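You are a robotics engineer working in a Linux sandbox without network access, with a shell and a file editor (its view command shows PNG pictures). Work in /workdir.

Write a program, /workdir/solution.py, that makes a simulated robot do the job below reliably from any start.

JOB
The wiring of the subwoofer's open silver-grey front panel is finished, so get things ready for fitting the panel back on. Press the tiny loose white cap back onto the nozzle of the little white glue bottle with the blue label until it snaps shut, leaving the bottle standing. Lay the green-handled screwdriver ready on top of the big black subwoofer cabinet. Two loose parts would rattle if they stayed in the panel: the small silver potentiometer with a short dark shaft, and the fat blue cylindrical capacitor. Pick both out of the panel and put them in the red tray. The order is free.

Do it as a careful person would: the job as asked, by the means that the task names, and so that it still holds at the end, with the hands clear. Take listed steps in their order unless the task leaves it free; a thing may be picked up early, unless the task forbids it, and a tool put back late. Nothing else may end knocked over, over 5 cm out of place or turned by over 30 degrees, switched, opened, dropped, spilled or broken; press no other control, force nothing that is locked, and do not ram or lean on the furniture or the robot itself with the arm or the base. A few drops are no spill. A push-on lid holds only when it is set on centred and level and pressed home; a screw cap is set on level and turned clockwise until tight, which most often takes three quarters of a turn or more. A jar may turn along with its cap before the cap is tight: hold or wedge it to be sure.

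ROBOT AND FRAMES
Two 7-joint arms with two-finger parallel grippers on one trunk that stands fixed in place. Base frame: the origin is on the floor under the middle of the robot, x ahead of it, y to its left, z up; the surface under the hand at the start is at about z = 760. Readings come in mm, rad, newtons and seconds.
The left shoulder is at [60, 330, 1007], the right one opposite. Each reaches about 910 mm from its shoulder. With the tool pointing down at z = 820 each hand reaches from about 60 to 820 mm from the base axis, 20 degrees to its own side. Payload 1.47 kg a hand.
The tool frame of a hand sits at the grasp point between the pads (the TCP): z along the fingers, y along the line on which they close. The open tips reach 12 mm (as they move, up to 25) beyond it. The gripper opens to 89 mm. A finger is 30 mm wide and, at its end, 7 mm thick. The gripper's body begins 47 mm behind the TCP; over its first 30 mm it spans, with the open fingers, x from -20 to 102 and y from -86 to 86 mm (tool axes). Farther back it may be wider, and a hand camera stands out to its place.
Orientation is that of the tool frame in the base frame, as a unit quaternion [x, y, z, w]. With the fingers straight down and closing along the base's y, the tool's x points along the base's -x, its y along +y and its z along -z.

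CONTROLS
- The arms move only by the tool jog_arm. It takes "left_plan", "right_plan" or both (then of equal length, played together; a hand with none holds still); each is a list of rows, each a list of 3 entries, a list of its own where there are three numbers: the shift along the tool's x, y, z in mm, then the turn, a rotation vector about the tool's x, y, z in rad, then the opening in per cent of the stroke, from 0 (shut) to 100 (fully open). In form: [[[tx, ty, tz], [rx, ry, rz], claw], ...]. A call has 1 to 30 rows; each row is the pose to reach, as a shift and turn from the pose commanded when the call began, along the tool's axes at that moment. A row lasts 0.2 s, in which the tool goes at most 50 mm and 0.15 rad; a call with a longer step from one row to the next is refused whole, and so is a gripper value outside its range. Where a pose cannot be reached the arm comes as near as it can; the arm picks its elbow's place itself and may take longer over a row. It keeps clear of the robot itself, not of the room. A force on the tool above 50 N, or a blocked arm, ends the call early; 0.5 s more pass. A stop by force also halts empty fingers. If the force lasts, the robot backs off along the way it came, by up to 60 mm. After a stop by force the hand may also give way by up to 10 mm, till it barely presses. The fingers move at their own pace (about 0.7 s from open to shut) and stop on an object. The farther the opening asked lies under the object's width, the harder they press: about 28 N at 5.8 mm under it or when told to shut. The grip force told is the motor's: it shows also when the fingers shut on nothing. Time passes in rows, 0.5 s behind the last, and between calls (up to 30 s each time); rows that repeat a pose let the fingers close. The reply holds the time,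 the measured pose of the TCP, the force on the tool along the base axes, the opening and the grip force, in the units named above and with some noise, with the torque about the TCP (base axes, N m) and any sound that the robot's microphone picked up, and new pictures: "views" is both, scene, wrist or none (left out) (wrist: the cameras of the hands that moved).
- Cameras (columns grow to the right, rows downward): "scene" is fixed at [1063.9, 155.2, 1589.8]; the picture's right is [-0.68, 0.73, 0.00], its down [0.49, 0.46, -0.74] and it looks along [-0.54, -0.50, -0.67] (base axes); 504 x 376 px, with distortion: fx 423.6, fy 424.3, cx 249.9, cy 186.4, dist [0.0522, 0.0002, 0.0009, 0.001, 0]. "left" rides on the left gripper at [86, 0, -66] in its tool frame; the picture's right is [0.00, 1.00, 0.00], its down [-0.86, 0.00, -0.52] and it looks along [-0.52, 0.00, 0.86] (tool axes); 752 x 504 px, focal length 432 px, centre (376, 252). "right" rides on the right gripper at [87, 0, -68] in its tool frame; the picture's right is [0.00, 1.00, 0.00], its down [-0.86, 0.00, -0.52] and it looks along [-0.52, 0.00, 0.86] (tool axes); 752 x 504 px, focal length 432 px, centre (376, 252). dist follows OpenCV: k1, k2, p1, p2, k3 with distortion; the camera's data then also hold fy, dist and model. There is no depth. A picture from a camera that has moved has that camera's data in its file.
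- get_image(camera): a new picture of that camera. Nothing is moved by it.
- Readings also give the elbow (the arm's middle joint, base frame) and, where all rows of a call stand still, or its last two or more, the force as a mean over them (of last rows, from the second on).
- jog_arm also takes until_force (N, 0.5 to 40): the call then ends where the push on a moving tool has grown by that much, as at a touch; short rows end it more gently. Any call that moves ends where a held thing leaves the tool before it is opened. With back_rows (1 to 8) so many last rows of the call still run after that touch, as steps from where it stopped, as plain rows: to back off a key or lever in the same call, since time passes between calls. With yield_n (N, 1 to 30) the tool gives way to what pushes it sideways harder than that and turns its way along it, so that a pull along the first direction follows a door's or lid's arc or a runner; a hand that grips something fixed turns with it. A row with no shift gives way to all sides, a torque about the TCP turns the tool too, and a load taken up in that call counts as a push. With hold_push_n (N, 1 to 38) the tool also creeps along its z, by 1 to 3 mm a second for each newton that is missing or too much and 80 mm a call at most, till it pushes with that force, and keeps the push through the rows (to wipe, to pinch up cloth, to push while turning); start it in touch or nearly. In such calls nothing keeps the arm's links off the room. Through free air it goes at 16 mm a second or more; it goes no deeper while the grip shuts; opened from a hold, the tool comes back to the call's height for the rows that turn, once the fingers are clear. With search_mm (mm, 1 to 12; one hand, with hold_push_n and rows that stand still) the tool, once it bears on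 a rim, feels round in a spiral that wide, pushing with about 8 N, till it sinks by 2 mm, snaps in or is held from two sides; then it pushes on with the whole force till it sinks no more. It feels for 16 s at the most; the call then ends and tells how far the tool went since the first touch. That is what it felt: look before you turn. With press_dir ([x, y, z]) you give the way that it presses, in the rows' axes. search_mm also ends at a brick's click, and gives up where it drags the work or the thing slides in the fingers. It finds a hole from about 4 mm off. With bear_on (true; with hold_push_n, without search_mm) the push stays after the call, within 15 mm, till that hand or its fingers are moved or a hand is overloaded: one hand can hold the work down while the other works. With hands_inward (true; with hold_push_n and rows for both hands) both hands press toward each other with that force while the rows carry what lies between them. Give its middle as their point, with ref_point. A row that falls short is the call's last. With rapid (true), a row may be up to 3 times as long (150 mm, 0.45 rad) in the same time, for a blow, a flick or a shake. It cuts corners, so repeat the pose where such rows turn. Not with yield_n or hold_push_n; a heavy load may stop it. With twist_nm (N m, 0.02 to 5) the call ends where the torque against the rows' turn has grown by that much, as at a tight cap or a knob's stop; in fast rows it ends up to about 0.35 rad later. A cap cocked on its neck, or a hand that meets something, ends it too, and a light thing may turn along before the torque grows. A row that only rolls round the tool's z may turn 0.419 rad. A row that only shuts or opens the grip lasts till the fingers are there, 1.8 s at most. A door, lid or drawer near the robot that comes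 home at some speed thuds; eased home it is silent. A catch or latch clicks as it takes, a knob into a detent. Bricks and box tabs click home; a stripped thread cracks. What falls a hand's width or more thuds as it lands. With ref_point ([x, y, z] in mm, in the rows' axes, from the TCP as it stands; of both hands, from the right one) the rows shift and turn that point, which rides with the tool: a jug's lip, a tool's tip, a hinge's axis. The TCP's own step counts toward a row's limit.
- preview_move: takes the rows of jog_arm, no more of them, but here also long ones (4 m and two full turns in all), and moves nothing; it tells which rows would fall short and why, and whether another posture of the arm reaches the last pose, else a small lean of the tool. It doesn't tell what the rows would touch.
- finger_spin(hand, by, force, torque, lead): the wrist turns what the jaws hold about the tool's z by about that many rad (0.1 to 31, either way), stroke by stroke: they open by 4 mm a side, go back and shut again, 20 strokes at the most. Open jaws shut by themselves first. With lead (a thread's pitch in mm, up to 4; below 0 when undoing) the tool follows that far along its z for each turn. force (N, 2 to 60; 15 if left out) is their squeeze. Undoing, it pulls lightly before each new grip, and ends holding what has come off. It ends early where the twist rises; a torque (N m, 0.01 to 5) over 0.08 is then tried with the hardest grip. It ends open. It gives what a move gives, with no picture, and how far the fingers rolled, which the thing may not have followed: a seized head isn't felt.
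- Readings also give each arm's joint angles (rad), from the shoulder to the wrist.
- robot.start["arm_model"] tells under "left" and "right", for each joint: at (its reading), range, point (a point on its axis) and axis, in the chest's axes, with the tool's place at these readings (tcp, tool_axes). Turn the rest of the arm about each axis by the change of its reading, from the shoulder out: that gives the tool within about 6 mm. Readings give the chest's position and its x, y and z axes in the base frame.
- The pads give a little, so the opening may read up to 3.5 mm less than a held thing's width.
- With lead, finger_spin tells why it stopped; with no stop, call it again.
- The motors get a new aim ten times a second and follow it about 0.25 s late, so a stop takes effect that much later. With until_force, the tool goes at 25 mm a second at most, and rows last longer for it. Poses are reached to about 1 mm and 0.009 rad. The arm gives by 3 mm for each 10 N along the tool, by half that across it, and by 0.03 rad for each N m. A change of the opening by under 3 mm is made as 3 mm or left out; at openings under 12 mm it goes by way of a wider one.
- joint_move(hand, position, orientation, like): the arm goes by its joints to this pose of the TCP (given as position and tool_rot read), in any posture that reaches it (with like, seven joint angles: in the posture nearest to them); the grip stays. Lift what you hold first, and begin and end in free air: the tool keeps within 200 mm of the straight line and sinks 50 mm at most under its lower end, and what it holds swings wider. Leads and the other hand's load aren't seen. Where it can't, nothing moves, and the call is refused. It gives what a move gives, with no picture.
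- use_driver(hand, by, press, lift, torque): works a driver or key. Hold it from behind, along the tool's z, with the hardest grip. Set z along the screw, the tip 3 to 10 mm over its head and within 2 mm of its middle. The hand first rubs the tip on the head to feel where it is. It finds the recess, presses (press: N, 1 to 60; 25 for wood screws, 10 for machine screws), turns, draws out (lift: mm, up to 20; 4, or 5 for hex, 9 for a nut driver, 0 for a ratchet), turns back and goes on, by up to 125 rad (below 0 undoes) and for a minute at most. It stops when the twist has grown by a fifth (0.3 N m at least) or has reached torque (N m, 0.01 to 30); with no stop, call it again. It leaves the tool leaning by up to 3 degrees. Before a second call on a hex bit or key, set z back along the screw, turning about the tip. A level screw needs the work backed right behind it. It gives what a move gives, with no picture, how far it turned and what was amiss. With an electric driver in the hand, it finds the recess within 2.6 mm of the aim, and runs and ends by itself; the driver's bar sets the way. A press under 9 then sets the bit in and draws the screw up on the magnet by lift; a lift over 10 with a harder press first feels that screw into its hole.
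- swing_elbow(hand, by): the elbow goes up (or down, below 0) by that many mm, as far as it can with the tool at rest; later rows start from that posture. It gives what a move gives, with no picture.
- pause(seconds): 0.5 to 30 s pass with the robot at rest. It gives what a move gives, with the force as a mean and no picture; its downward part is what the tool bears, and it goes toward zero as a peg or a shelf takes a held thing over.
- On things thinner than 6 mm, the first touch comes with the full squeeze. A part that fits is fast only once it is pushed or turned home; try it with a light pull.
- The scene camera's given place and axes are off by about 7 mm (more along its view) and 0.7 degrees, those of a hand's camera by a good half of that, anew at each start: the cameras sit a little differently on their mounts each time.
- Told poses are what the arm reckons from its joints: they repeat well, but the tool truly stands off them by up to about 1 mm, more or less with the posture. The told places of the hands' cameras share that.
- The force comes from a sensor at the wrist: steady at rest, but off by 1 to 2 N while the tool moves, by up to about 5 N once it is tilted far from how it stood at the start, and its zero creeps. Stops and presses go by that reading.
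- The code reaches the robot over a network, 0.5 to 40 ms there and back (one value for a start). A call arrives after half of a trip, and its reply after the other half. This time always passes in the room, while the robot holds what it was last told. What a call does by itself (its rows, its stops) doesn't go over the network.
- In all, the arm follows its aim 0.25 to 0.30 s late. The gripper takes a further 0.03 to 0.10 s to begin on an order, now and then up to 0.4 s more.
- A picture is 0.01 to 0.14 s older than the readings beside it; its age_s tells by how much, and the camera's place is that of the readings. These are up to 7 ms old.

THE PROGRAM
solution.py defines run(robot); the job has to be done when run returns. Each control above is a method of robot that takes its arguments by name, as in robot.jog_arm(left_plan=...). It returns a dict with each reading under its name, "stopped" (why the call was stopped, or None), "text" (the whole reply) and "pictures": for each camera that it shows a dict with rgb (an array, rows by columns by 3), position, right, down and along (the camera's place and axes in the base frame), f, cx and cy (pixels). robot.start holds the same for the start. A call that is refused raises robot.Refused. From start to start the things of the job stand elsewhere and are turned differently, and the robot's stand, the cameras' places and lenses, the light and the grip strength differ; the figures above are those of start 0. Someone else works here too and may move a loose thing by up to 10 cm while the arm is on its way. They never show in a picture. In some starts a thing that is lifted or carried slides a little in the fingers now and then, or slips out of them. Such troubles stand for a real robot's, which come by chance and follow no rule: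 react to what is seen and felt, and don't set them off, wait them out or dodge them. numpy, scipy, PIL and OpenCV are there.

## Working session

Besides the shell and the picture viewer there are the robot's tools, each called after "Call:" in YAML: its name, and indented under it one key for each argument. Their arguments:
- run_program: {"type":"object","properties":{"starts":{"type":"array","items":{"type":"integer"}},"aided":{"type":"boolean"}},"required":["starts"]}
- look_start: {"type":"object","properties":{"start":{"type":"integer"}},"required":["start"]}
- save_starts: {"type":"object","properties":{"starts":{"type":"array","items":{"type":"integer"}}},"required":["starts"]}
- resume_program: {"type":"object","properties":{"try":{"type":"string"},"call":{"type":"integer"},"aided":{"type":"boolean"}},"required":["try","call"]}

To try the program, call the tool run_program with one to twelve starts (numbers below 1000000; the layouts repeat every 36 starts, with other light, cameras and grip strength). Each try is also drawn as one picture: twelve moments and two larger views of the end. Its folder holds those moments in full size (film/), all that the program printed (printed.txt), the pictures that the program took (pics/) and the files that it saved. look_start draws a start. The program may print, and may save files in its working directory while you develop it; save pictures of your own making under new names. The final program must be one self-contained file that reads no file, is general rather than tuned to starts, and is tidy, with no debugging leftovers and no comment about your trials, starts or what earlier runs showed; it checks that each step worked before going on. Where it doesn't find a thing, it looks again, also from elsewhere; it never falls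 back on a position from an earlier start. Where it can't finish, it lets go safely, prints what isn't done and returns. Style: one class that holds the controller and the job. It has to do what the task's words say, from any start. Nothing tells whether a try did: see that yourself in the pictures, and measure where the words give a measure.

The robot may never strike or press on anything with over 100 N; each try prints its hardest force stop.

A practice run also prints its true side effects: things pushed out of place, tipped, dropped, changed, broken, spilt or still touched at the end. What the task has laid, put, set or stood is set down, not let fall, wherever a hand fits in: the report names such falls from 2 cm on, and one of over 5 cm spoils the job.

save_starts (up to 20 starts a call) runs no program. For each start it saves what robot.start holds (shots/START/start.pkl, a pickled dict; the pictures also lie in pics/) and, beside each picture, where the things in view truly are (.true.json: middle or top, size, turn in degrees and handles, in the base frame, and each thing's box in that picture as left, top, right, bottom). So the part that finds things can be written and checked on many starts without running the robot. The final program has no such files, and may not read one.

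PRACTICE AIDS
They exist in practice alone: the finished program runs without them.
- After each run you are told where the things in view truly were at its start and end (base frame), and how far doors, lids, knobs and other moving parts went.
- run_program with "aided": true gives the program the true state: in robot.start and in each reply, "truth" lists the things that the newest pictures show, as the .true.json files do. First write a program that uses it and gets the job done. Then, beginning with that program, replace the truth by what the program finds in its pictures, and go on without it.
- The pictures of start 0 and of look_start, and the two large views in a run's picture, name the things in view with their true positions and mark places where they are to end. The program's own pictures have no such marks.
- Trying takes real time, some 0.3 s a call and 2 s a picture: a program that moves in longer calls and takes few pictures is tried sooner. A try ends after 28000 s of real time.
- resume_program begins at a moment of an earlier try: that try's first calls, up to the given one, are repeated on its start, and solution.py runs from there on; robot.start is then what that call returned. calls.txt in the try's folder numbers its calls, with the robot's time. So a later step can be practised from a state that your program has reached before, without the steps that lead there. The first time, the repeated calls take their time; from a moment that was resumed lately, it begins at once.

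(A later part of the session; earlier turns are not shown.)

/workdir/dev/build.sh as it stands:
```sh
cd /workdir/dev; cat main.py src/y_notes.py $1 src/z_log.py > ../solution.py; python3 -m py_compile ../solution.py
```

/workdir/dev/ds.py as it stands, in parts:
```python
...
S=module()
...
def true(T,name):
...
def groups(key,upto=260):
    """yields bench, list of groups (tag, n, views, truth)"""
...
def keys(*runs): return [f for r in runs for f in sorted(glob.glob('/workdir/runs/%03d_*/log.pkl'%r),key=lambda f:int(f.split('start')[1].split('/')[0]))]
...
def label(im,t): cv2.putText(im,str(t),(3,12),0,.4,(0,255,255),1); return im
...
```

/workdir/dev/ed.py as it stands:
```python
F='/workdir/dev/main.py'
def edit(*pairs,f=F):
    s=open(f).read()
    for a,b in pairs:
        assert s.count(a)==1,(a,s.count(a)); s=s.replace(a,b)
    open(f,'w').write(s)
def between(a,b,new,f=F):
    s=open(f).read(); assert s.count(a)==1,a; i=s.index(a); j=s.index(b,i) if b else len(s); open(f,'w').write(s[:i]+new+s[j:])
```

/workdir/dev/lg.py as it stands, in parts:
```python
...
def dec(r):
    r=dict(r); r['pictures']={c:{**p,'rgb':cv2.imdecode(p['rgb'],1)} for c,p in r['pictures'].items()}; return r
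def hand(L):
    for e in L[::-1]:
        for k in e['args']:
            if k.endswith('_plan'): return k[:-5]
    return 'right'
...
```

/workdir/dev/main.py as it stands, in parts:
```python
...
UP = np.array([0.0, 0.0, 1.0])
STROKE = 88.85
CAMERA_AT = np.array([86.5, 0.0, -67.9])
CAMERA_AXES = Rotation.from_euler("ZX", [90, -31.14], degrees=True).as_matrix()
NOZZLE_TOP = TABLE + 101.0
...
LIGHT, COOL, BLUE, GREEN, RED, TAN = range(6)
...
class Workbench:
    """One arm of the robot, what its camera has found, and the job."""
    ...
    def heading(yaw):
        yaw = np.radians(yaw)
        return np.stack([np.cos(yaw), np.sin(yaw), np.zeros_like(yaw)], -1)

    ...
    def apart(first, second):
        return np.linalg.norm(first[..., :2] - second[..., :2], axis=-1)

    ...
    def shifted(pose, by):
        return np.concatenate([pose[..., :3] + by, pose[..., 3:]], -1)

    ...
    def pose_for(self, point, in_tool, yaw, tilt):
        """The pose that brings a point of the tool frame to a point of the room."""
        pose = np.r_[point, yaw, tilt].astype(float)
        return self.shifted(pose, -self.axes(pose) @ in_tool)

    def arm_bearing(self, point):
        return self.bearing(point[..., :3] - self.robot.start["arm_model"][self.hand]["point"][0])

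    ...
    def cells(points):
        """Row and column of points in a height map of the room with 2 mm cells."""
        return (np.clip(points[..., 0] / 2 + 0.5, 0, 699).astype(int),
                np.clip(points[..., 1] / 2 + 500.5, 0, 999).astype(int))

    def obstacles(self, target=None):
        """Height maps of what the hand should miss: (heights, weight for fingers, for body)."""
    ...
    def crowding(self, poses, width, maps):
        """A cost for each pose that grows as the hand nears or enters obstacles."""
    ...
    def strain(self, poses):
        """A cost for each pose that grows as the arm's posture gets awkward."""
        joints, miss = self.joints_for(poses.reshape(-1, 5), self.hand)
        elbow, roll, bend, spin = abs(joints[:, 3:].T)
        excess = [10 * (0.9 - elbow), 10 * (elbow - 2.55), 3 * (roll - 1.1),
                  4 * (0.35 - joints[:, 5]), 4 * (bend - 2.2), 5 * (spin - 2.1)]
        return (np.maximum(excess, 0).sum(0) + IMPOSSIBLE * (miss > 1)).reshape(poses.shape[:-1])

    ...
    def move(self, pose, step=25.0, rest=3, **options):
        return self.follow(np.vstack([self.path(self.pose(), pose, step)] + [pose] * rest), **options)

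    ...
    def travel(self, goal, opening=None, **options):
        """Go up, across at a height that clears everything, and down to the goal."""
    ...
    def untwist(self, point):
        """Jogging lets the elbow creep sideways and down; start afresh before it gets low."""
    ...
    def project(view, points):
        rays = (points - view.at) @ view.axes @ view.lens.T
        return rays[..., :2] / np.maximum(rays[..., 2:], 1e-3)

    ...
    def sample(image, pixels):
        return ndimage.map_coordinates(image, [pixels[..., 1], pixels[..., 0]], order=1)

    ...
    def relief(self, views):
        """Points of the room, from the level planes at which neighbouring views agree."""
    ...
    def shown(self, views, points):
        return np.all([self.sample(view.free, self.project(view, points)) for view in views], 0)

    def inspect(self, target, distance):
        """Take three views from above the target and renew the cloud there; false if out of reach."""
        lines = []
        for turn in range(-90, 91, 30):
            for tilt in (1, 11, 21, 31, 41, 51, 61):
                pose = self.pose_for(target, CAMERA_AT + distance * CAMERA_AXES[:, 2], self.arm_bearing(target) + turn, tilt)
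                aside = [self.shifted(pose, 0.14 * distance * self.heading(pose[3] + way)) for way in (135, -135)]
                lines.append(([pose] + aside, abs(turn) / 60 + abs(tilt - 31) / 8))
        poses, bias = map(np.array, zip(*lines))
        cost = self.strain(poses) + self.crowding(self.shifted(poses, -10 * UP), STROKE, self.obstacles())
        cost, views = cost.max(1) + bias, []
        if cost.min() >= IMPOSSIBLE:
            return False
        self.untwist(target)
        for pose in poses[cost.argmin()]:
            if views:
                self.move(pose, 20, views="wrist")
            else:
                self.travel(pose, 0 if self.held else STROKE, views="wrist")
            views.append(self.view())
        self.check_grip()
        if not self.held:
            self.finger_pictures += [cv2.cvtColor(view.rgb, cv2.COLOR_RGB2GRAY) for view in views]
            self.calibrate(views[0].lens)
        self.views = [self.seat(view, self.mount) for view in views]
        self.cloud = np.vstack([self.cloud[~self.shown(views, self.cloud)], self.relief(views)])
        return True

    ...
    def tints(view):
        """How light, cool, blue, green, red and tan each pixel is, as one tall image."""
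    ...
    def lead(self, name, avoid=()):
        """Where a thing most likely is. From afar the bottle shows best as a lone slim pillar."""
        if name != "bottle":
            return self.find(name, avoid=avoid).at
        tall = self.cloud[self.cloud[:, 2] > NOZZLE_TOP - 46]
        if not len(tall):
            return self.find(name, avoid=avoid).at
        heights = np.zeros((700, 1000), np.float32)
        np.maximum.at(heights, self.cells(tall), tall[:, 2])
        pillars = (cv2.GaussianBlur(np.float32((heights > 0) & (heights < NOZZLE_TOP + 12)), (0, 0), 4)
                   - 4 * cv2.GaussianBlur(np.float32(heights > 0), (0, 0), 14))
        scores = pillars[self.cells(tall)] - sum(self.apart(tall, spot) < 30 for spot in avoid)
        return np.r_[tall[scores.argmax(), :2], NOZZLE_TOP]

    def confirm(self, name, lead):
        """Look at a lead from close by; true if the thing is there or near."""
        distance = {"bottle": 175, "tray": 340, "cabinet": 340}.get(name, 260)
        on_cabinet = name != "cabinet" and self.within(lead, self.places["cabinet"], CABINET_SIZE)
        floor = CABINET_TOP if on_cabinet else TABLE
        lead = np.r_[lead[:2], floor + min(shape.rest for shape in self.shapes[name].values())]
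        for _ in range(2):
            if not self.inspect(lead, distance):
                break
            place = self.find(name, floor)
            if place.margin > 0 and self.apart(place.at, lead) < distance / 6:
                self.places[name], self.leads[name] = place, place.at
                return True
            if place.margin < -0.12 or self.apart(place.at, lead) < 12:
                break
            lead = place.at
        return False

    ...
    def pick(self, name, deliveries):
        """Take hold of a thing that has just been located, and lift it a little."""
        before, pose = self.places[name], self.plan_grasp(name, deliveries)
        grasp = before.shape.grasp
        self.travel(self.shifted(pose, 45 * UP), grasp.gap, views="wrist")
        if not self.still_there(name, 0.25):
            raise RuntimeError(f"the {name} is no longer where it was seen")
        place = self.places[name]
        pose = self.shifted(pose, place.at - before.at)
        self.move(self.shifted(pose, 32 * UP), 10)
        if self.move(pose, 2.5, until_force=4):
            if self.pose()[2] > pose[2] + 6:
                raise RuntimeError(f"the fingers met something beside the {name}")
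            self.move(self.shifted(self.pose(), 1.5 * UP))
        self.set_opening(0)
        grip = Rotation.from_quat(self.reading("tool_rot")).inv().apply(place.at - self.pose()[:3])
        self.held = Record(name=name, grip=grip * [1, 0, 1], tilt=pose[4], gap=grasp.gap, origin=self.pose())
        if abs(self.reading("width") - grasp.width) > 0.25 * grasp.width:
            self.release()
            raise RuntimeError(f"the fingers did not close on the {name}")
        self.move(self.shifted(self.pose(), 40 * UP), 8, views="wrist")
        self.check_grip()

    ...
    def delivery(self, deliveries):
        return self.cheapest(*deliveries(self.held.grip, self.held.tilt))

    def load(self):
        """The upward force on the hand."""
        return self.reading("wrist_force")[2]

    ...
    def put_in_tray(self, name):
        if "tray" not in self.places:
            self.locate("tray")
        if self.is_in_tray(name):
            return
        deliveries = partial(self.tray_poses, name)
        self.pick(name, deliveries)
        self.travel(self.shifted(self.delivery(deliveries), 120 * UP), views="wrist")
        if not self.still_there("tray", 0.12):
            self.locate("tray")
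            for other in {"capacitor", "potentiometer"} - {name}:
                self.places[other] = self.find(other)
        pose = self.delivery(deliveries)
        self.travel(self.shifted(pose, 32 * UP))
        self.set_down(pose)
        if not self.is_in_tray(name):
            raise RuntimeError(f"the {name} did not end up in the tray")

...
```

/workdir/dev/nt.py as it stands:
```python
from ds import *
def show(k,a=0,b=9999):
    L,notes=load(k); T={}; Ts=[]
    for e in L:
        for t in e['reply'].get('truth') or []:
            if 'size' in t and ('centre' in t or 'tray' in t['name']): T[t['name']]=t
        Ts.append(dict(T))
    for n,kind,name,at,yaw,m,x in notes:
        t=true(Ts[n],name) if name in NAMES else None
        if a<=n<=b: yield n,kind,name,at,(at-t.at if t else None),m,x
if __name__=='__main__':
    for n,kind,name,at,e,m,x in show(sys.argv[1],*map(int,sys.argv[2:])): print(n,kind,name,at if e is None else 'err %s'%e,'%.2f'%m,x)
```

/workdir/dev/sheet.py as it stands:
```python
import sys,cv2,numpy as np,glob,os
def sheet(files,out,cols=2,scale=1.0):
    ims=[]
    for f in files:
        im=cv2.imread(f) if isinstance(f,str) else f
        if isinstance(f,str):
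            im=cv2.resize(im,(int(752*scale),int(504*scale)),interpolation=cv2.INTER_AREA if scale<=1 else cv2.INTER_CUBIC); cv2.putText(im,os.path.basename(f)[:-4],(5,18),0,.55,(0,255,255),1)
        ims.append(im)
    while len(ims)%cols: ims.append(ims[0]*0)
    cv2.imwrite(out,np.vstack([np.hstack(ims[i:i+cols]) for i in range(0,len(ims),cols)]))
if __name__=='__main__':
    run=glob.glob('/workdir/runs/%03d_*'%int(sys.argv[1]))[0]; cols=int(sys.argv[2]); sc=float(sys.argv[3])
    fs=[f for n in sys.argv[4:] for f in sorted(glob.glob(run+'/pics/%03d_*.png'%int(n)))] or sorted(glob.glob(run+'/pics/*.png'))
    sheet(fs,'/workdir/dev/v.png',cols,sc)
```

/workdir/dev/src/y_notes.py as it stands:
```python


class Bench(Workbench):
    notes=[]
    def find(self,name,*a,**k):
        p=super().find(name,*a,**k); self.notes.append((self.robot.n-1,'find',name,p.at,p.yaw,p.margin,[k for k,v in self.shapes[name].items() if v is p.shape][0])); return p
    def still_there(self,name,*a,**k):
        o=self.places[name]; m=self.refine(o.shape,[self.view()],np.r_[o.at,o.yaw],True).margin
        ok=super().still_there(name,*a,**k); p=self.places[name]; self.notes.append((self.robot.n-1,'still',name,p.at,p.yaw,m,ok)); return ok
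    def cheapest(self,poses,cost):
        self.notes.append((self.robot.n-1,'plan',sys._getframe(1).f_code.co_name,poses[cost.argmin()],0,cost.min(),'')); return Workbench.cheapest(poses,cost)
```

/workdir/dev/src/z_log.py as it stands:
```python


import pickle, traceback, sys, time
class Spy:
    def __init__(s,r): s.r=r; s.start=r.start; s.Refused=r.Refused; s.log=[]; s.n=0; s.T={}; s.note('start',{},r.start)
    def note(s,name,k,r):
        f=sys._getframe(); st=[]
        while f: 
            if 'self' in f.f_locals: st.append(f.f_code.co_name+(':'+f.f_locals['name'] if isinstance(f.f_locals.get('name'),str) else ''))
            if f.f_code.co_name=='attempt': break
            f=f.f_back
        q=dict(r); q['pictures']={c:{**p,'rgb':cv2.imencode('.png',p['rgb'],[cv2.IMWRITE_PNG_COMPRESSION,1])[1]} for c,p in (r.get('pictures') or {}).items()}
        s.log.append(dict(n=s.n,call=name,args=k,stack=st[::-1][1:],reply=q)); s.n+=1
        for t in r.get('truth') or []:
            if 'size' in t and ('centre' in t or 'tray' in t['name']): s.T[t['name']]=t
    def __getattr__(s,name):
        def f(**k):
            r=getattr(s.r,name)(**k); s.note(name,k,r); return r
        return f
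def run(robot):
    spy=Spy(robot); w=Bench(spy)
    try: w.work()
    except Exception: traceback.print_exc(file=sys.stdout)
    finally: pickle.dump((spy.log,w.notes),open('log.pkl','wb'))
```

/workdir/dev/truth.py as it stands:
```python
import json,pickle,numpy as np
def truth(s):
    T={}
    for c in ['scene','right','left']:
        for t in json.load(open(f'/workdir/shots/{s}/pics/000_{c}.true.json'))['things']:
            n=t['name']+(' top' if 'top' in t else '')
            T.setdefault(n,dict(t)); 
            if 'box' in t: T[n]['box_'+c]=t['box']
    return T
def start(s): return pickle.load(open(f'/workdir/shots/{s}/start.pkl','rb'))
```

Call:
run_program:
  starts: [7,10,20,22,28,33]
  aided: true

```text
start 7: the program ran to its end; ended at 280 s after 119 calls; force stops 0; side effects: none; picture: runs/010_start7/film.png
truly, at the start (base frame, mm): instant glue bottle middle [750.0, 100.0, 811.0], turned 99.0 degrees; green screwdriver middle [704.0, 74.0, 774.0], turned -45.0 degrees; subwoofer cabinet middle [777.0, 457.0, 880.0], turned -33.0 degrees; loose potentiometer middle [588.0, 269.0, 783.0], turned -45.0 degrees; red scrap tray top [354.0, 453.0, 763.0], turned -45.0 degrees; blue capacitor middle [637.0, 203.0, 784.0], turned 45.0 degrees
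truly, at the end (base frame, mm): instant glue bottle middle [751.0, 99.0, 811.0], turned 99.0 degrees; green screwdriver middle [802.0, 498.0, 1004.0], turned 36.0 degrees; subwoofer cabinet middle [777.0, 457.0, 880.0], turned -33.0 degrees; loose potentiometer middle [374.0, 436.0, 776.0], turned 45.0 degrees; red scrap tray top [354.0, 453.0, 763.0], turned -45.0 degrees; blue capacitor middle [336.0, 476.0, 775.0], turned -135.0 degrees; red solder spool middle [438.0, 399.0, 800.0], turned 155.0 degrees; red scrap tray middle [354.0, 453.0, 772.0], turned -45.0 degrees; satellite speaker middle [522.0, 596.0, 836.0], turned 152.0 degrees; speaker mains cord middle [513.0, 401.0, 716.0]; black key fob middle [312.0, 651.0, 764.0], turned -80.0 degrees; white speaker wire middle [578.0, 585.0, 776.0]; ribbon cable wire middle [655.0, 345.0, 831.0]; ribbon cable wire middle [658.0, 345.0, 831.0]; ribbon cable wire middle [660.0, 344.0, 832.0]; ribbon cable wire middle [662.0, 344.0, 833.0]
truly, parts that move: speaker switch turns from -11 (shut) to 11 (open) degrees: -11 at the start, -11 to -11 on the way, -11 at the end

start 10: the program ran to its end; ended at 305 s after 127 calls; force stops 0; side effects: none; picture: runs/010_start10/film.png
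truly, at the start (base frame, mm): instant glue bottle middle [655.0, -500.0, 811.0], turned 29.0 degrees; green screwdriver middle [600.0, -495.0, 774.0], turned -90.0 degrees; subwoofer cabinet middle [923.0, -276.0, 880.0], turned -78.0 degrees; loose potentiometer middle [656.0, -276.0, 783.0], turned -90.0 degrees; red scrap tray top [620.0, 20.0, 763.0], turned -90.0 degrees; blue capacitor middle [644.0, -357.0, 784.0], turned 0.0 degrees; red solder spool middle [642.0, -78.0, 800.0], turned 110.0 degrees; red scrap tray middle [620.0, 20.0, 772.0], turned -90.0 degrees
truly, at the end (base frame, mm): instant glue bottle middle [655.0, -499.0, 811.0], turned 29.0 degrees; green screwdriver middle [937.0, -265.0, 1004.0], turned 2.0 degrees; subwoofer cabinet middle [923.0, -276.0, 880.0], turned -78.0 degrees; loose potentiometer middle [620.0, -3.0, 776.0], turned -91.0 degrees; red scrap tray top [620.0, 20.0, 763.0], turned -90.0 degrees; blue capacitor middle [620.0, 51.0, 775.0], turned -178.0 degrees; red solder spool middle [642.0, -78.0, 800.0], turned 110.0 degrees; red scrap tray middle [620.0, 20.0, 772.0], turned -90.0 degrees; speaker mains cord middle [697.0, -129.0, 716.0]; satellite speaker middle [840.0, 2.0, 836.0], turned 107.0 degrees; black key fob middle [731.0, 189.0, 764.0], turned -125.0 degrees; speaker switch middle [507.0, -64.0, 626.0], turned to -11.0 degrees (shut -11.0, open 11.0); ribbon cable wire middle [757.0, -269.0, 831.0]; white speaker wire middle [873.0, -45.0, 776.0]; ribbon cable wire middle [759.0, -271.0, 831.0]; ribbon cable wire middle [760.0, -273.0, 832.0]
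truly, parts that move: speaker switch turns from -11 (shut) to 11 (open) degrees: -11 at the start, -11 to -11 on the way, -11 at the end

start 20: the program ran to its end; ended at 282 s after 118 calls; force stops 0; side effects: none; picture: runs/010_start20/film.png
truly, at the start (base frame, mm): instant glue bottle middle [547.0, -487.0, 811.0], turned -42.0 degrees; green screwdriver middle [500.0, -495.0, 774.0], turned -90.0 degrees; subwoofer cabinet middle [823.0, -276.0, 880.0], turned -78.0 degrees; loose potentiometer middle [556.0, -276.0, 783.0], turned -90.0 degrees; red scrap tray top [520.0, 20.0, 763.0], turned -90.0 degrees; blue capacitor middle [544.0, -357.0, 784.0], turned 0.0 degrees
truly, at the end (base frame, mm): instant glue bottle middle [547.0, -486.0, 811.0], turned -42.0 degrees; green screwdriver middle [866.0, -272.0, 1004.0], turned 12.0 degrees; subwoofer cabinet middle [823.0, -276.0, 880.0], turned -78.0 degrees; loose potentiometer middle [521.0, -5.0, 776.0], turned -2.0 degrees; red scrap tray top [520.0, 20.0, 763.0], turned -90.0 degrees; blue capacitor middle [520.0, 46.0, 775.0], turned -179.0 degrees; red scrap tray middle [520.0, 20.0, 772.0], turned -90.0 degrees; red solder spool middle [542.0, -78.0, 800.0], turned 110.0 degrees; black key fob middle [631.0, 190.0, 764.0], turned -125.0 degrees; satellite speaker middle [740.0, 3.0, 836.0], turned 107.0 degrees; speaker mains cord middle [597.0, -129.0, 716.0]; black motorbike key middle [550.0, 330.0, 763.0], turned -90.0 degrees; speaker switch middle [407.0, -64.0, 626.0], turned to -11.0 degrees (shut -11.0, open 11.0); white speaker wire middle [773.0, -45.0, 776.0]; speaker plug middle [400.0, -128.0, 618.0], turned -90.0 degrees; bunch of keys middle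 [672.0, 361.0, 766.0], turned -90.0 degrees
truly, parts that move: speaker switch turns from -11 (shut) to 11 (open) degrees: -11 at the start, -11 to -11 on the way, -11 at the end

start 22: the program ran to its end; ended at 312 s after 134 calls; force stops 0; side effects: none; picture: runs/010_start22/film.png
truly, at the start (base frame, mm): instant glue bottle middle [735.0, 154.0, 811.0], turned -36.0 degrees; green screwdriver middle [704.0, 75.0, 774.0], turned -45.0 degrees; subwoofer cabinet middle [777.0, 457.0, 880.0], turned -32.0 degrees; loose potentiometer middle [588.0, 269.0, 783.0], turned -45.0 degrees; red scrap tray top [353.0, 453.0, 763.0], turned -45.0 degrees; blue capacitor middle [637.0, 204.0, 784.0], turned 45.0 degrees
truly, at the end (base frame, mm): instant glue bottle middle [735.0, 153.0, 811.0], turned -36.0 degrees; green screwdriver middle [803.0, 489.0, 1004.0], turned 56.0 degrees; subwoofer cabinet middle [777.0, 457.0, 880.0], turned -32.0 degrees; loose potentiometer middle [335.0, 470.0, 776.0], turned -134.0 degrees; red scrap tray top [354.0, 453.0, 763.0], turned -45.0 degrees; blue capacitor middle [370.0, 435.0, 775.0], turned 45.0 degrees; red solder spool middle [438.0, 399.0, 800.0], turned 155.0 degrees; red scrap tray middle [354.0, 453.0, 772.0], turned -45.0 degrees; speaker mains cord middle [513.0, 402.0, 716.0]; satellite speaker middle [521.0, 596.0, 836.0], turned 152.0 degrees; ribbon cable wire middle [655.0, 345.0, 831.0]; ribbon cable wire middle [658.0, 345.0, 831.0]; ribbon cable wire middle [660.0, 345.0, 832.0]; ribbon cable wire middle [662.0, 344.0, 833.0]; silver front panel middle [621.0, 244.0, 785.0], turned -60.0 degrees; white speaker wire middle [578.0, 585.0, 776.0]
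truly, parts that move: speaker switch turns from -11 (shut) to 11 (open) degrees: -11 at the start, -11 to -11 on the way, -11 at the end

start 28: the program ran to its end; ended at 300 s after 128 calls; force stops 0; side effects: none; picture: runs/010_start28/film.png
truly, at the start (base frame, mm): instant glue bottle middle [823.0, 16.0, 811.0], turned 110.0 degrees; green screwdriver middle [810.0, -31.0, 774.0], turned -45.0 degrees; subwoofer cabinet middle [883.0, 351.0, 880.0], turned -32.0 degrees; loose potentiometer middle [694.0, 163.0, 783.0], turned -45.0 degrees; red scrap tray top [459.0, 347.0, 763.0], turned -45.0 degrees; blue capacitor middle [743.0, 98.0, 784.0], turned 45.0 degrees
truly, at the end (base frame, mm): instant glue bottle middle [824.0, 16.0, 811.0], turned 110.0 degrees; green screwdriver middle [900.0, 390.0, 1004.0], turned 38.0 degrees; subwoofer cabinet middle [883.0, 351.0, 880.0], turned -32.0 degrees; loose potentiometer middle [444.0, 363.0, 776.0], turned 44.0 degrees; red scrap tray top [460.0, 347.0, 763.0], turned -45.0 degrees; blue capacitor middle [476.0, 332.0, 774.0], turned 43.0 degrees; red solder spool middle [544.0, 293.0, 800.0], turned 155.0 degrees; red scrap tray middle [460.0, 347.0, 772.0], turned -45.0 degrees; speaker mains cord middle [619.0, 296.0, 716.0]; satellite speaker middle [628.0, 490.0, 836.0], turned 152.0 degrees; speaker switch middle [439.0, 207.0, 626.0], turned to -11.0 degrees (shut -11.0, open 11.0); ribbon cable wire middle [761.0, 239.0, 831.0]; ribbon cable wire middle [764.0, 239.0, 831.0]; ribbon cable wire middle [766.0, 239.0, 832.0]; ribbon cable wire middle [768.0, 238.0, 833.0]; speaker plug middle [479.0, 157.0, 618.0], turned -45.0 degrees
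truly, parts that move: speaker switch turns from -11 (shut) to 11 (open) degrees: -11 at the start, -11 to -11 on the way, -11 at the end

start 33: the program ran to its end; ended at 324 s after 138 calls; force stops 0; side effects: none; picture: runs/010_start33/film.png
truly, at the start (base frame, mm): instant glue bottle middle [758.0, 83.0, 811.0], turned 28.0 degrees; green screwdriver middle [739.0, 39.0, 774.0], turned -45.0 degrees; subwoofer cabinet middle [812.0, 422.0, 880.0], turned -33.0 degrees; loose potentiometer middle [624.0, 233.0, 783.0], turned -45.0 degrees; red scrap tray top [389.0, 417.0, 763.0], turned -45.0 degrees; blue capacitor middle [672.0, 168.0, 784.0], turned 45.0 degrees
truly, at the end (base frame, mm): instant glue bottle middle [759.0, 84.0, 811.0], turned 28.0 degrees; green screwdriver middle [828.0, 463.0, 1004.0], turned 48.0 degrees; subwoofer cabinet middle [812.0, 422.0, 880.0], turned -33.0 degrees; loose potentiometer middle [369.0, 439.0, 776.0], turned -137.0 degrees; red scrap tray top [389.0, 417.0, 763.0], turned -45.0 degrees; blue capacitor middle [403.0, 401.0, 775.0], turned 45.0 degrees; red solder spool middle [474.0, 363.0, 800.0], turned 155.0 degrees; red scrap tray middle [389.0, 417.0, 772.0], turned -45.0 degrees; speaker mains cord middle [549.0, 366.0, 716.0]; satellite speaker middle [557.0, 561.0, 836.0], turned 152.0 degrees; ribbon cable wire middle [690.0, 309.0, 831.0]; ribbon cable wire middle [693.0, 310.0, 831.0]; ribbon cable wire middle [698.0, 308.0, 833.0]; silver front panel middle [656.0, 208.0, 785.0], turned -60.0 degrees; white speaker wire middle [614.0, 550.0, 776.0]; lilac wire middle [693.0, 222.0, 792.0]
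truly, parts that move: speaker switch turns from -11 (shut) to 11 (open) degrees: -11 at the start, -11 to -11 on the way, -11 at the end
```

```bash
cd /workdir/dev && python3 ana.py 10 | cut -c1-300; cat ../runs/010_*/printed.txt; cat > marg.py <<'E'
from nt import *
from collections import defaultdict
D=defaultdict(list)
for k in keys(*map(int,sys.argv[1:])):
    s=k.split('/')[-2].split('start')[1]
    for n,kind,name,at,e,m,x in show(k,1):
        if kind=='plan': D[kind,name,''].append((-m,0,s,n))
        elif n>13 or name=='cabinet': D[kind,name,str(x)].append((m,np.linalg.norm(e[:2]) if e is not None else -1,s,n))
for key,v in sorted(D.items()):
    v.sort(); print(*key,len(v),'| low',' '.join('%.2f(%s@%d)'%(a[0],a[2],a[3]) for a in v[:3]),'| med %.2f'%v[len(v)//2][0],'| err %.1f(%s@%d)'%max(a[1:] for a in v))
E
python3 marg.py 10
```

```text
010_start7 l ++++ touch 1 F9@35 snap@35(9N); pot slid@83 [ 0.1  0.8  0.3 10. ]; pot slid@87 [ -0.5  -1.   -0.1 -11. ]
010_start10 r ++++ touch 1 F13@43 snap@43(12N)
010_start20 r ++++ touch 1 F12@34 snap@34(12N)
010_start22 l ++++ touch 1 F13@46 bp moved@31 [-2. -1.  2.]; snap@46(13N); sd slid@68 [-5.7 -2.9  4.8  5. ]; pot slid@94 [ 1.9  2.8 -0.5  0. ]
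010_start28 l ++++ touch 1 F8@43 snap@43(8N)
010_start33 l ++++ touch 1 F15@46 snap@46(15N)
find bottle capped 7 | low -0.14(33@14) 0.18(10@52) 0.18(7@44) | med 0.18 | err 411.0(33@14)
find bottle open 8 | low -0.17(28@14) -0.16(22@14) 0.10(22@23) | med 0.12 | err 547.8(22@14)
find cabinet upright 8 | low -0.22(10@6) 0.07(22@6) 0.10(7@6) | med 0.14 | err 554.3(10@6)
find cap upright 7 | low -0.10(10@18) 0.11(20@18) 0.13(10@26) | med 0.13 | err 3.3(10@18)
find capacitor lying 15 | low -0.43(10@94) -0.22(7@86) 0.15(10@18) | med 0.19 | err 551.0(10@94)
find potentiometer upright 16 | low 0.15(10@18) 0.21(28@118) 0.21(10@104) | med 0.23 | err 3.4(22@105)
find screwdriver lying 13 | low 0.07(10@18) 0.13(10@56) 0.14(20@47) | med 0.18 | err 2.9(10@73)
find tray upright 23 | low 0.09(22@134) 0.09(20@68) 0.09(10@77) | med 0.12 | err 4.0(22@105)
plan delivery  36 | low -11.76(22@124) -11.03(28@118) -8.73(7@86) | med -2.84 | err 0.0(7@109)
plan plan_grasp  24 | low -21.94(28@57) -17.31(22@60) -14.36(10@56) | med -7.03 | err 0.0(7@100)
still bottle True 6 | low -0.04(10@35) 0.11(22@36) 0.14(7@27) | med 0.16 | err 1.0(28@35)
still cap True 6 | low -0.24(28@28) -0.06(7@20) 0.01(20@20) | med 0.01 | err 1.1(33@28)
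still capacitor True 6 | low 0.06(10@110) 0.13(7@102) 0.19(28@107) | med 0.19 | err 1.0(33@114)
still potentiometer True 6 | low -0.06(33@89) 0.01(28@84) 0.07(10@83) | med 0.10 | err 2.1(33@89)
still screwdriver True 6 | low 0.11(10@58) 0.12(20@49) 0.16(28@59) | med 0.16 | err 2.9(7@50)
still tray False 5 | low -0.34(22@120) -0.29(33@121) -0.26(28@114) | med -0.26 | err 4.0(22@120)
still tray True 7 | low 0.07(7@109) 0.08(22@95) 0.11(10@117) | med 0.19 | err 6.5(10@117)
```

```bash
cd /workdir/dev && cat > pics.py <<'E'
from ds import *
ims=[]
for a in sys.argv[1:]:
    k,ns=a.split('@'); L,_=load(k); h=hand(L)
    for n in ns.split(','):
        ims.append(label(cv2.resize(dec(L[int(n)]['reply'])['pictures'][h]['rgb'][...,::-1],(500,335),interpolation=cv2.INTER_AREA),k+'@'+n))
while len(ims)%3: ims.append(ims[0]*0)
cv2.imwrite('v.png',np.vstack([np.hstack(ims[i:i+3]) for i in range(0,len(ims),3)]))
E
python3 pics.py 10:28@28,114 10:7@20 10:22@120,8,12 10:10@35,4 10:33@89
```

```text
(no output)
```

View /workdir/dev/v.png

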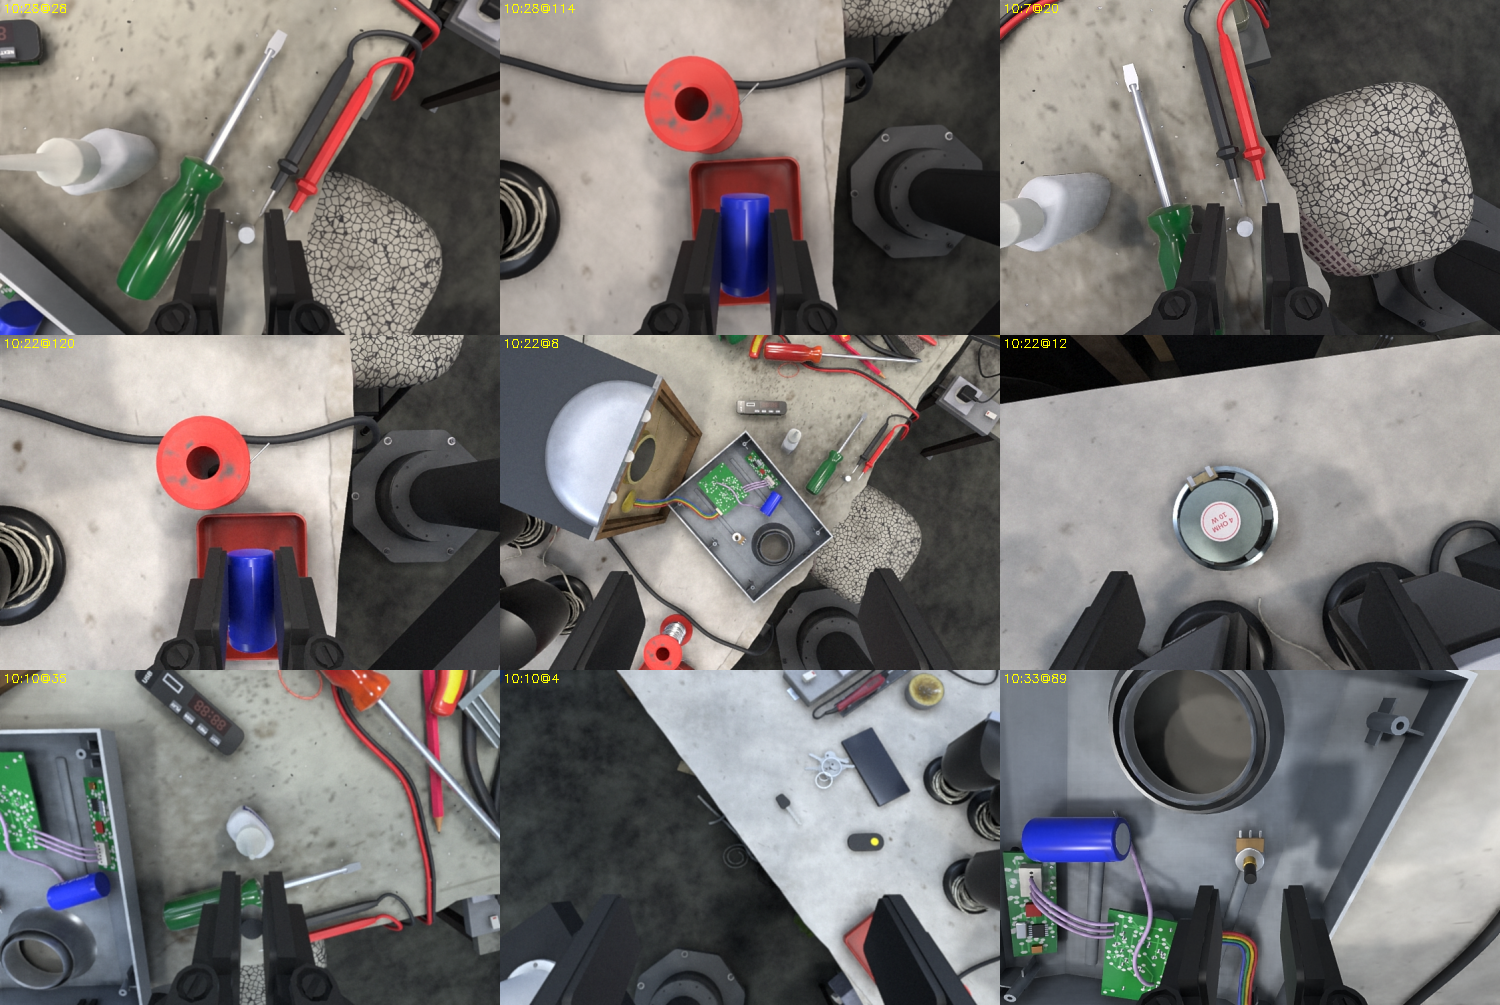

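```bash
cd /workdir/dev && python3 - <<'E'
from ed import *
between('    def inspect(self, target, distance):','            views.append(self.view())','''    def viewpoints(self, target, distance):
        """Three free poses, side by side, from which the camera looks down on the target."""
        choices = []
        for turn in range(-90, 91, 30):
            for tilt in (1, 11, 21, 31, 41, 51, 61):
                yaw = self.arm_bearing(target) + turn
                pose = self.pose_for(target, CAMERA_AT + distance * CAMERA_AXES[:, 2], yaw, tilt)
                aside = [self.shifted(pose, 0.14 * distance * self.heading(yaw + way)) for way in (135, -135)]
                choices.append(([pose] + aside, abs(turn) / 60 + abs(tilt - 31) / 8))
        poses, bias = map(np.array, zip(*choices))
        cost = self.strain(poses) + self.crowding(self.shifted(poses, -10 * UP), STROKE, self.obstacles())
        return self.cheapest(poses, cost.max(1) + bias)

    def inspect(self, target, distance):
        """Take three views of the target and renew the cloud there; false if it is out of reach."""
        try:
            poses, views = self.viewpoints(target, distance), []
        except RuntimeError:
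            return False
        self.untwist(target)
        for pose in poses:
            if views:
                self.move(pose, 20, views="wrist")
            else:
                self.travel(pose, 0 if self.held else STROKE, views="wrist")
''')
edit(('''        self.travel(self.shifted(self.delivery(deliveries), 120 * UP), views="wrist")
''','''        self.travel(self.viewpoints(self.places["tray"].at, 270)[2], views="wrist")
'''),
('''45 * UP), grasp.gap, views="wrist")''','''45 * UP), max(grasp.gap, 25), views="wrist")'''),
('''        pose = self.shifted(pose, place.at - before.at)
''','''        pose, self.opening = self.shifted(pose, place.at - before.at), grasp.gap
'''))
between('''        if name != "bottle":
            return self.find(name, avoid=avoid).at''','    def confirm(','''        tall, view = self.cloud[self.cloud[:, 2] > NOZZLE_TOP - 46], self.views[0]
        light = self.tints(view)[LIGHT]
        white = tall[self.sample(light, self.project(view, tall)) > np.nanmedian(light)]
        white = white[white[:, 2] < NOZZLE_TOP + 12]
        if name != "bottle" or not len(white):
            return self.find(name, avoid=avoid).at
        maps = np.zeros((2, 700, 1000), np.float32)
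        maps[0][self.cells(white)] = maps[1][self.cells(tall)] = 1
        pillars = cv2.GaussianBlur(maps[0], (0, 0), 4) - 4 * cv2.GaussianBlur(maps[1], (0, 0), 14)
        scores = pillars[self.cells(white)] - sum(self.apart(white, spot) < 30 for spot in avoid)
        return np.r_[white[scores.argmax(), :2], NOZZLE_TOP]

''')
edit(('as a lone slim pillar','as a lone white pillar'))
E
sed -i "s/self.notes.append((self.robot.n-1,'plan'/poses.ndim==2 and self.notes.append((self.robot.n-1,'plan'/" src/y_notes.py
cat > t.py <<'E'
from ds import *
for k in keys(9,10):
    w,G=groups(k,30); g=[g for g in G if g.tag=='survey/inspect'][0]
    for x in G[1:]:
        if x.n<=g.n: w.cloud=np.vstack([w.cloud[~w.shown(x.views,w.cloud)],w.relief(x.views)])
    w.views=g.views; t=true(g.T,'bottle'); a=w.lead('bottle')
    tall, view = w.cloud[w.cloud[:, 2] > 815], w.views[0]; light=w.tints(view)[0]
    L=w.sample(light,w.project(view,tall)); white=tall[(L>np.nanmedian(light))&(tall[:,2]<873)]
    maps = np.zeros((2, 700, 1000), np.float32); maps[0][w.cells(white)] = maps[1][w.cells(tall)] = 1
    P=(cv2.GaussianBlur(maps[0], (0, 0), 4) - 4 * cv2.GaussianBlur(maps[1], (0, 0), 14))[w.cells(white)]; near=w.apart(white,t.at)<30
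    print(k.split('/')[-2],'err %.0f'%w.apart(a,t.at),'true %.2f rival %.2f'%(P[near].max(),P[~near].max()),'light %.2f'%(np.nanmedian(L[w.apart(tall,t.at)<12])-np.nanmedian(light)))
E
python3 t.py
```

```text
009_start15 err 5 true 0.23 rival -0.01 light 0.44
009_start16 err 3 true 0.25 rival 0.01 light 0.54
009_start18 err 3 true 0.22 rival 0.01 light 0.47
009_start19 err 8 true 0.10 rival 0.02 light 0.35
010_start7 err 3 true 0.23 rival -0.01 light 0.57
010_start10 err 7 true 0.17 rival 0.06 light 0.30
010_start20 err 4 true 0.21 rival 0.02 light 0.30
010_start22 err 10 true 0.13 rival 0.06 light 0.42
010_start28 err 4 true 0.17 rival -0.08 light 0.44
010_start33 err 2 true 0.18 rival -0.11 light 0.48
```

```bash
cd /workdir/dev && cat > t2.py <<'E'
from ds import *
from truth import truth,start
for s in range(36):
    T=truth(s); w=S.Workbench(Record(start=start(s))); t0=time.time()
    w.views=[w.view(c) for c in w.readings['pictures']]
    first={n:w.find(n) for n in ("cabinet", "capacitor", "screwdriver", "tray")}
    wa=np.average([p.at for p in first.values()],0,[np.clip(p.margin+.15,.01,.1) for p in first.values()])
    c=true(T,'cabinet'); tw=c.at-258*w.heading(c.yaw)
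    if 'red scrap tray' not in T: T['red scrap tray']=T['red scrap tray top']
    print(s,'OK ' if (wa[1]>50)==(tw[1]>0) else 'BAD','%.0f/%.0f'%(wa[1],tw[1]),' '.join('%s %s(%.2f)'%(n[:3],'%.0f'%w.apart(p.at,true(T,n).at) if true(T,n) else '?',p.margin) for n,p in first.items()))
print(time.time()-t0)
E
python3 t2.py
```

```text
0 OK  -248/-330 cab 17(0.04) cap 9(-0.09) scr 8(-0.07) tra 0(-0.05)
1 OK  266/203 cab 9(0.05) cap 2(0.06) scr 3(0.01) tra 2(0.14)
2 OK  -298/-330 cab 7(0.08) cap 8(-0.08) scr 9(-0.10) tra 10(-0.12)
3 OK  268/206 cab 7(0.13) cap 2(0.10) scr 5(0.00) tra 3(0.16)
4 OK  -269/-330 cab 24(-0.01) cap 13(0.09) scr 15(-0.06) tra 9(0.10)
5 OK  -270/-330 cab 7(0.15) cap 4(0.08) scr 5(0.02) tra 6(0.08)
6 OK  302/203 cab 5(0.09) cap 9(-0.06) scr 9(-0.10) tra 4(0.06)
7 OK  302/241 cab 4(-0.03) cap 6(-0.07) scr 8(-0.00) tra 29(0.04)
8 OK  307/203 cab 10(0.08) cap 8(-0.12) scr 6(-0.08) tra 1(0.10)
9 OK  328/203 cab 10(0.03) cap 5(-0.03) scr 2(-0.13) tra 3(0.10)
10 OK  -405/-330 cab 705(-0.22) cap 10(-0.10) scr 278(-0.07) tra 2(-0.16)
11 OK  -322/-380 cab 10(0.02) cap 13(-0.13) scr 10(-0.03) tra 8(-0.08)
12 OK  382/203 cab 5(0.11) cap 12(-0.13) scr 6(-0.15) tra 8(-0.07)
13 OK  209/168 cab 12(-0.01) cap 9(-0.10) scr 2(-0.08) tra 751(-0.15)
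14 OK  288/206 cab 14(0.11) cap 11(-0.10) scr 13(-0.05) tra 13(0.08)
15 OK  311/168 cab 11(0.06) cap 11(-0.22) scr 192(-0.19) tra 795(-0.20)
16 OK  290/206 cab 22(-0.04) cap 12(-0.09) scr 5(0.01) tra 29(0.02)
17 OK  212/135 cab 4(0.02) cap 4(-0.08) scr 27(-0.06) tra 8(0.13)
18 OK  273/203 cab 13(0.02) cap 3(-0.00) scr 2(0.03) tra 4(0.07)
19 OK  -313/-380 cab 6(0.09) cap 6(-0.05) scr 7(0.04) tra 4(0.00)
20 OK  -266/-330 cab 4(0.08) cap 2(0.04) scr 2(0.02) tra 2(0.17)
21 OK  -267/-330 cab 5(0.17) cap 1(0.03) scr 2(0.01) tra 7(0.09)
22 OK  357/238 cab 7(0.13) cap 8(-0.08) scr 12(-0.11) tra 3(0.09)
23 OK  -206/-330 cab 16(-0.03) cap 7(-0.20) scr 20(-0.08) tra 11(0.10)
24 OK  304/241 cab 4(0.00) cap 9(0.03) scr 10(0.01) tra 5(0.14)
25 OK  307/238 cab 6(0.07) cap 7(0.09) scr 8(0.02) tra 3(0.06)
26 OK  -259/-330 cab 20(0.03) cap 6(-0.25) scr 4(-0.11) tra 11(-0.10)
27 OK  320/203 cab 19(-0.00) cap 1(-0.18) scr 2(-0.09) tra 8(0.12)
28 OK  197/132 cab 14(0.07) cap 9(0.05) scr 10(0.06) tra 9(0.05)
29 OK  -255/-330 cab 10(-0.03) cap 5(-0.09) scr 7(-0.04) tra 1(-0.05)
30 OK  287/203 cab 9(0.13) cap 6(-0.01) scr 3(-0.09) tra 8(-0.06)
31 OK  258/168 cab 12(0.07) cap 16(-0.09) scr 183(-0.15) tra 789(-0.16)
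32 OK  287/203 cab 8(0.12) cap 7(-0.10) scr 8(0.02) tra 7(0.07)
33 OK  272/206 cab 8(0.08) cap 3(0.01) scr 2(-0.04) tra 5(0.16)
34 OK  324/206 cab 12(0.04) cap 5(-0.15) scr 21(-0.08) tra 5(0.11)
35 OK  271/206 cab 6(0.04) cap 4(0.09) scr 3(0.05) tra 6(0.12)
2.1115622520446777
```

```bash
cd /workdir/dev && sh build.sh
```

```text
(no output)
```

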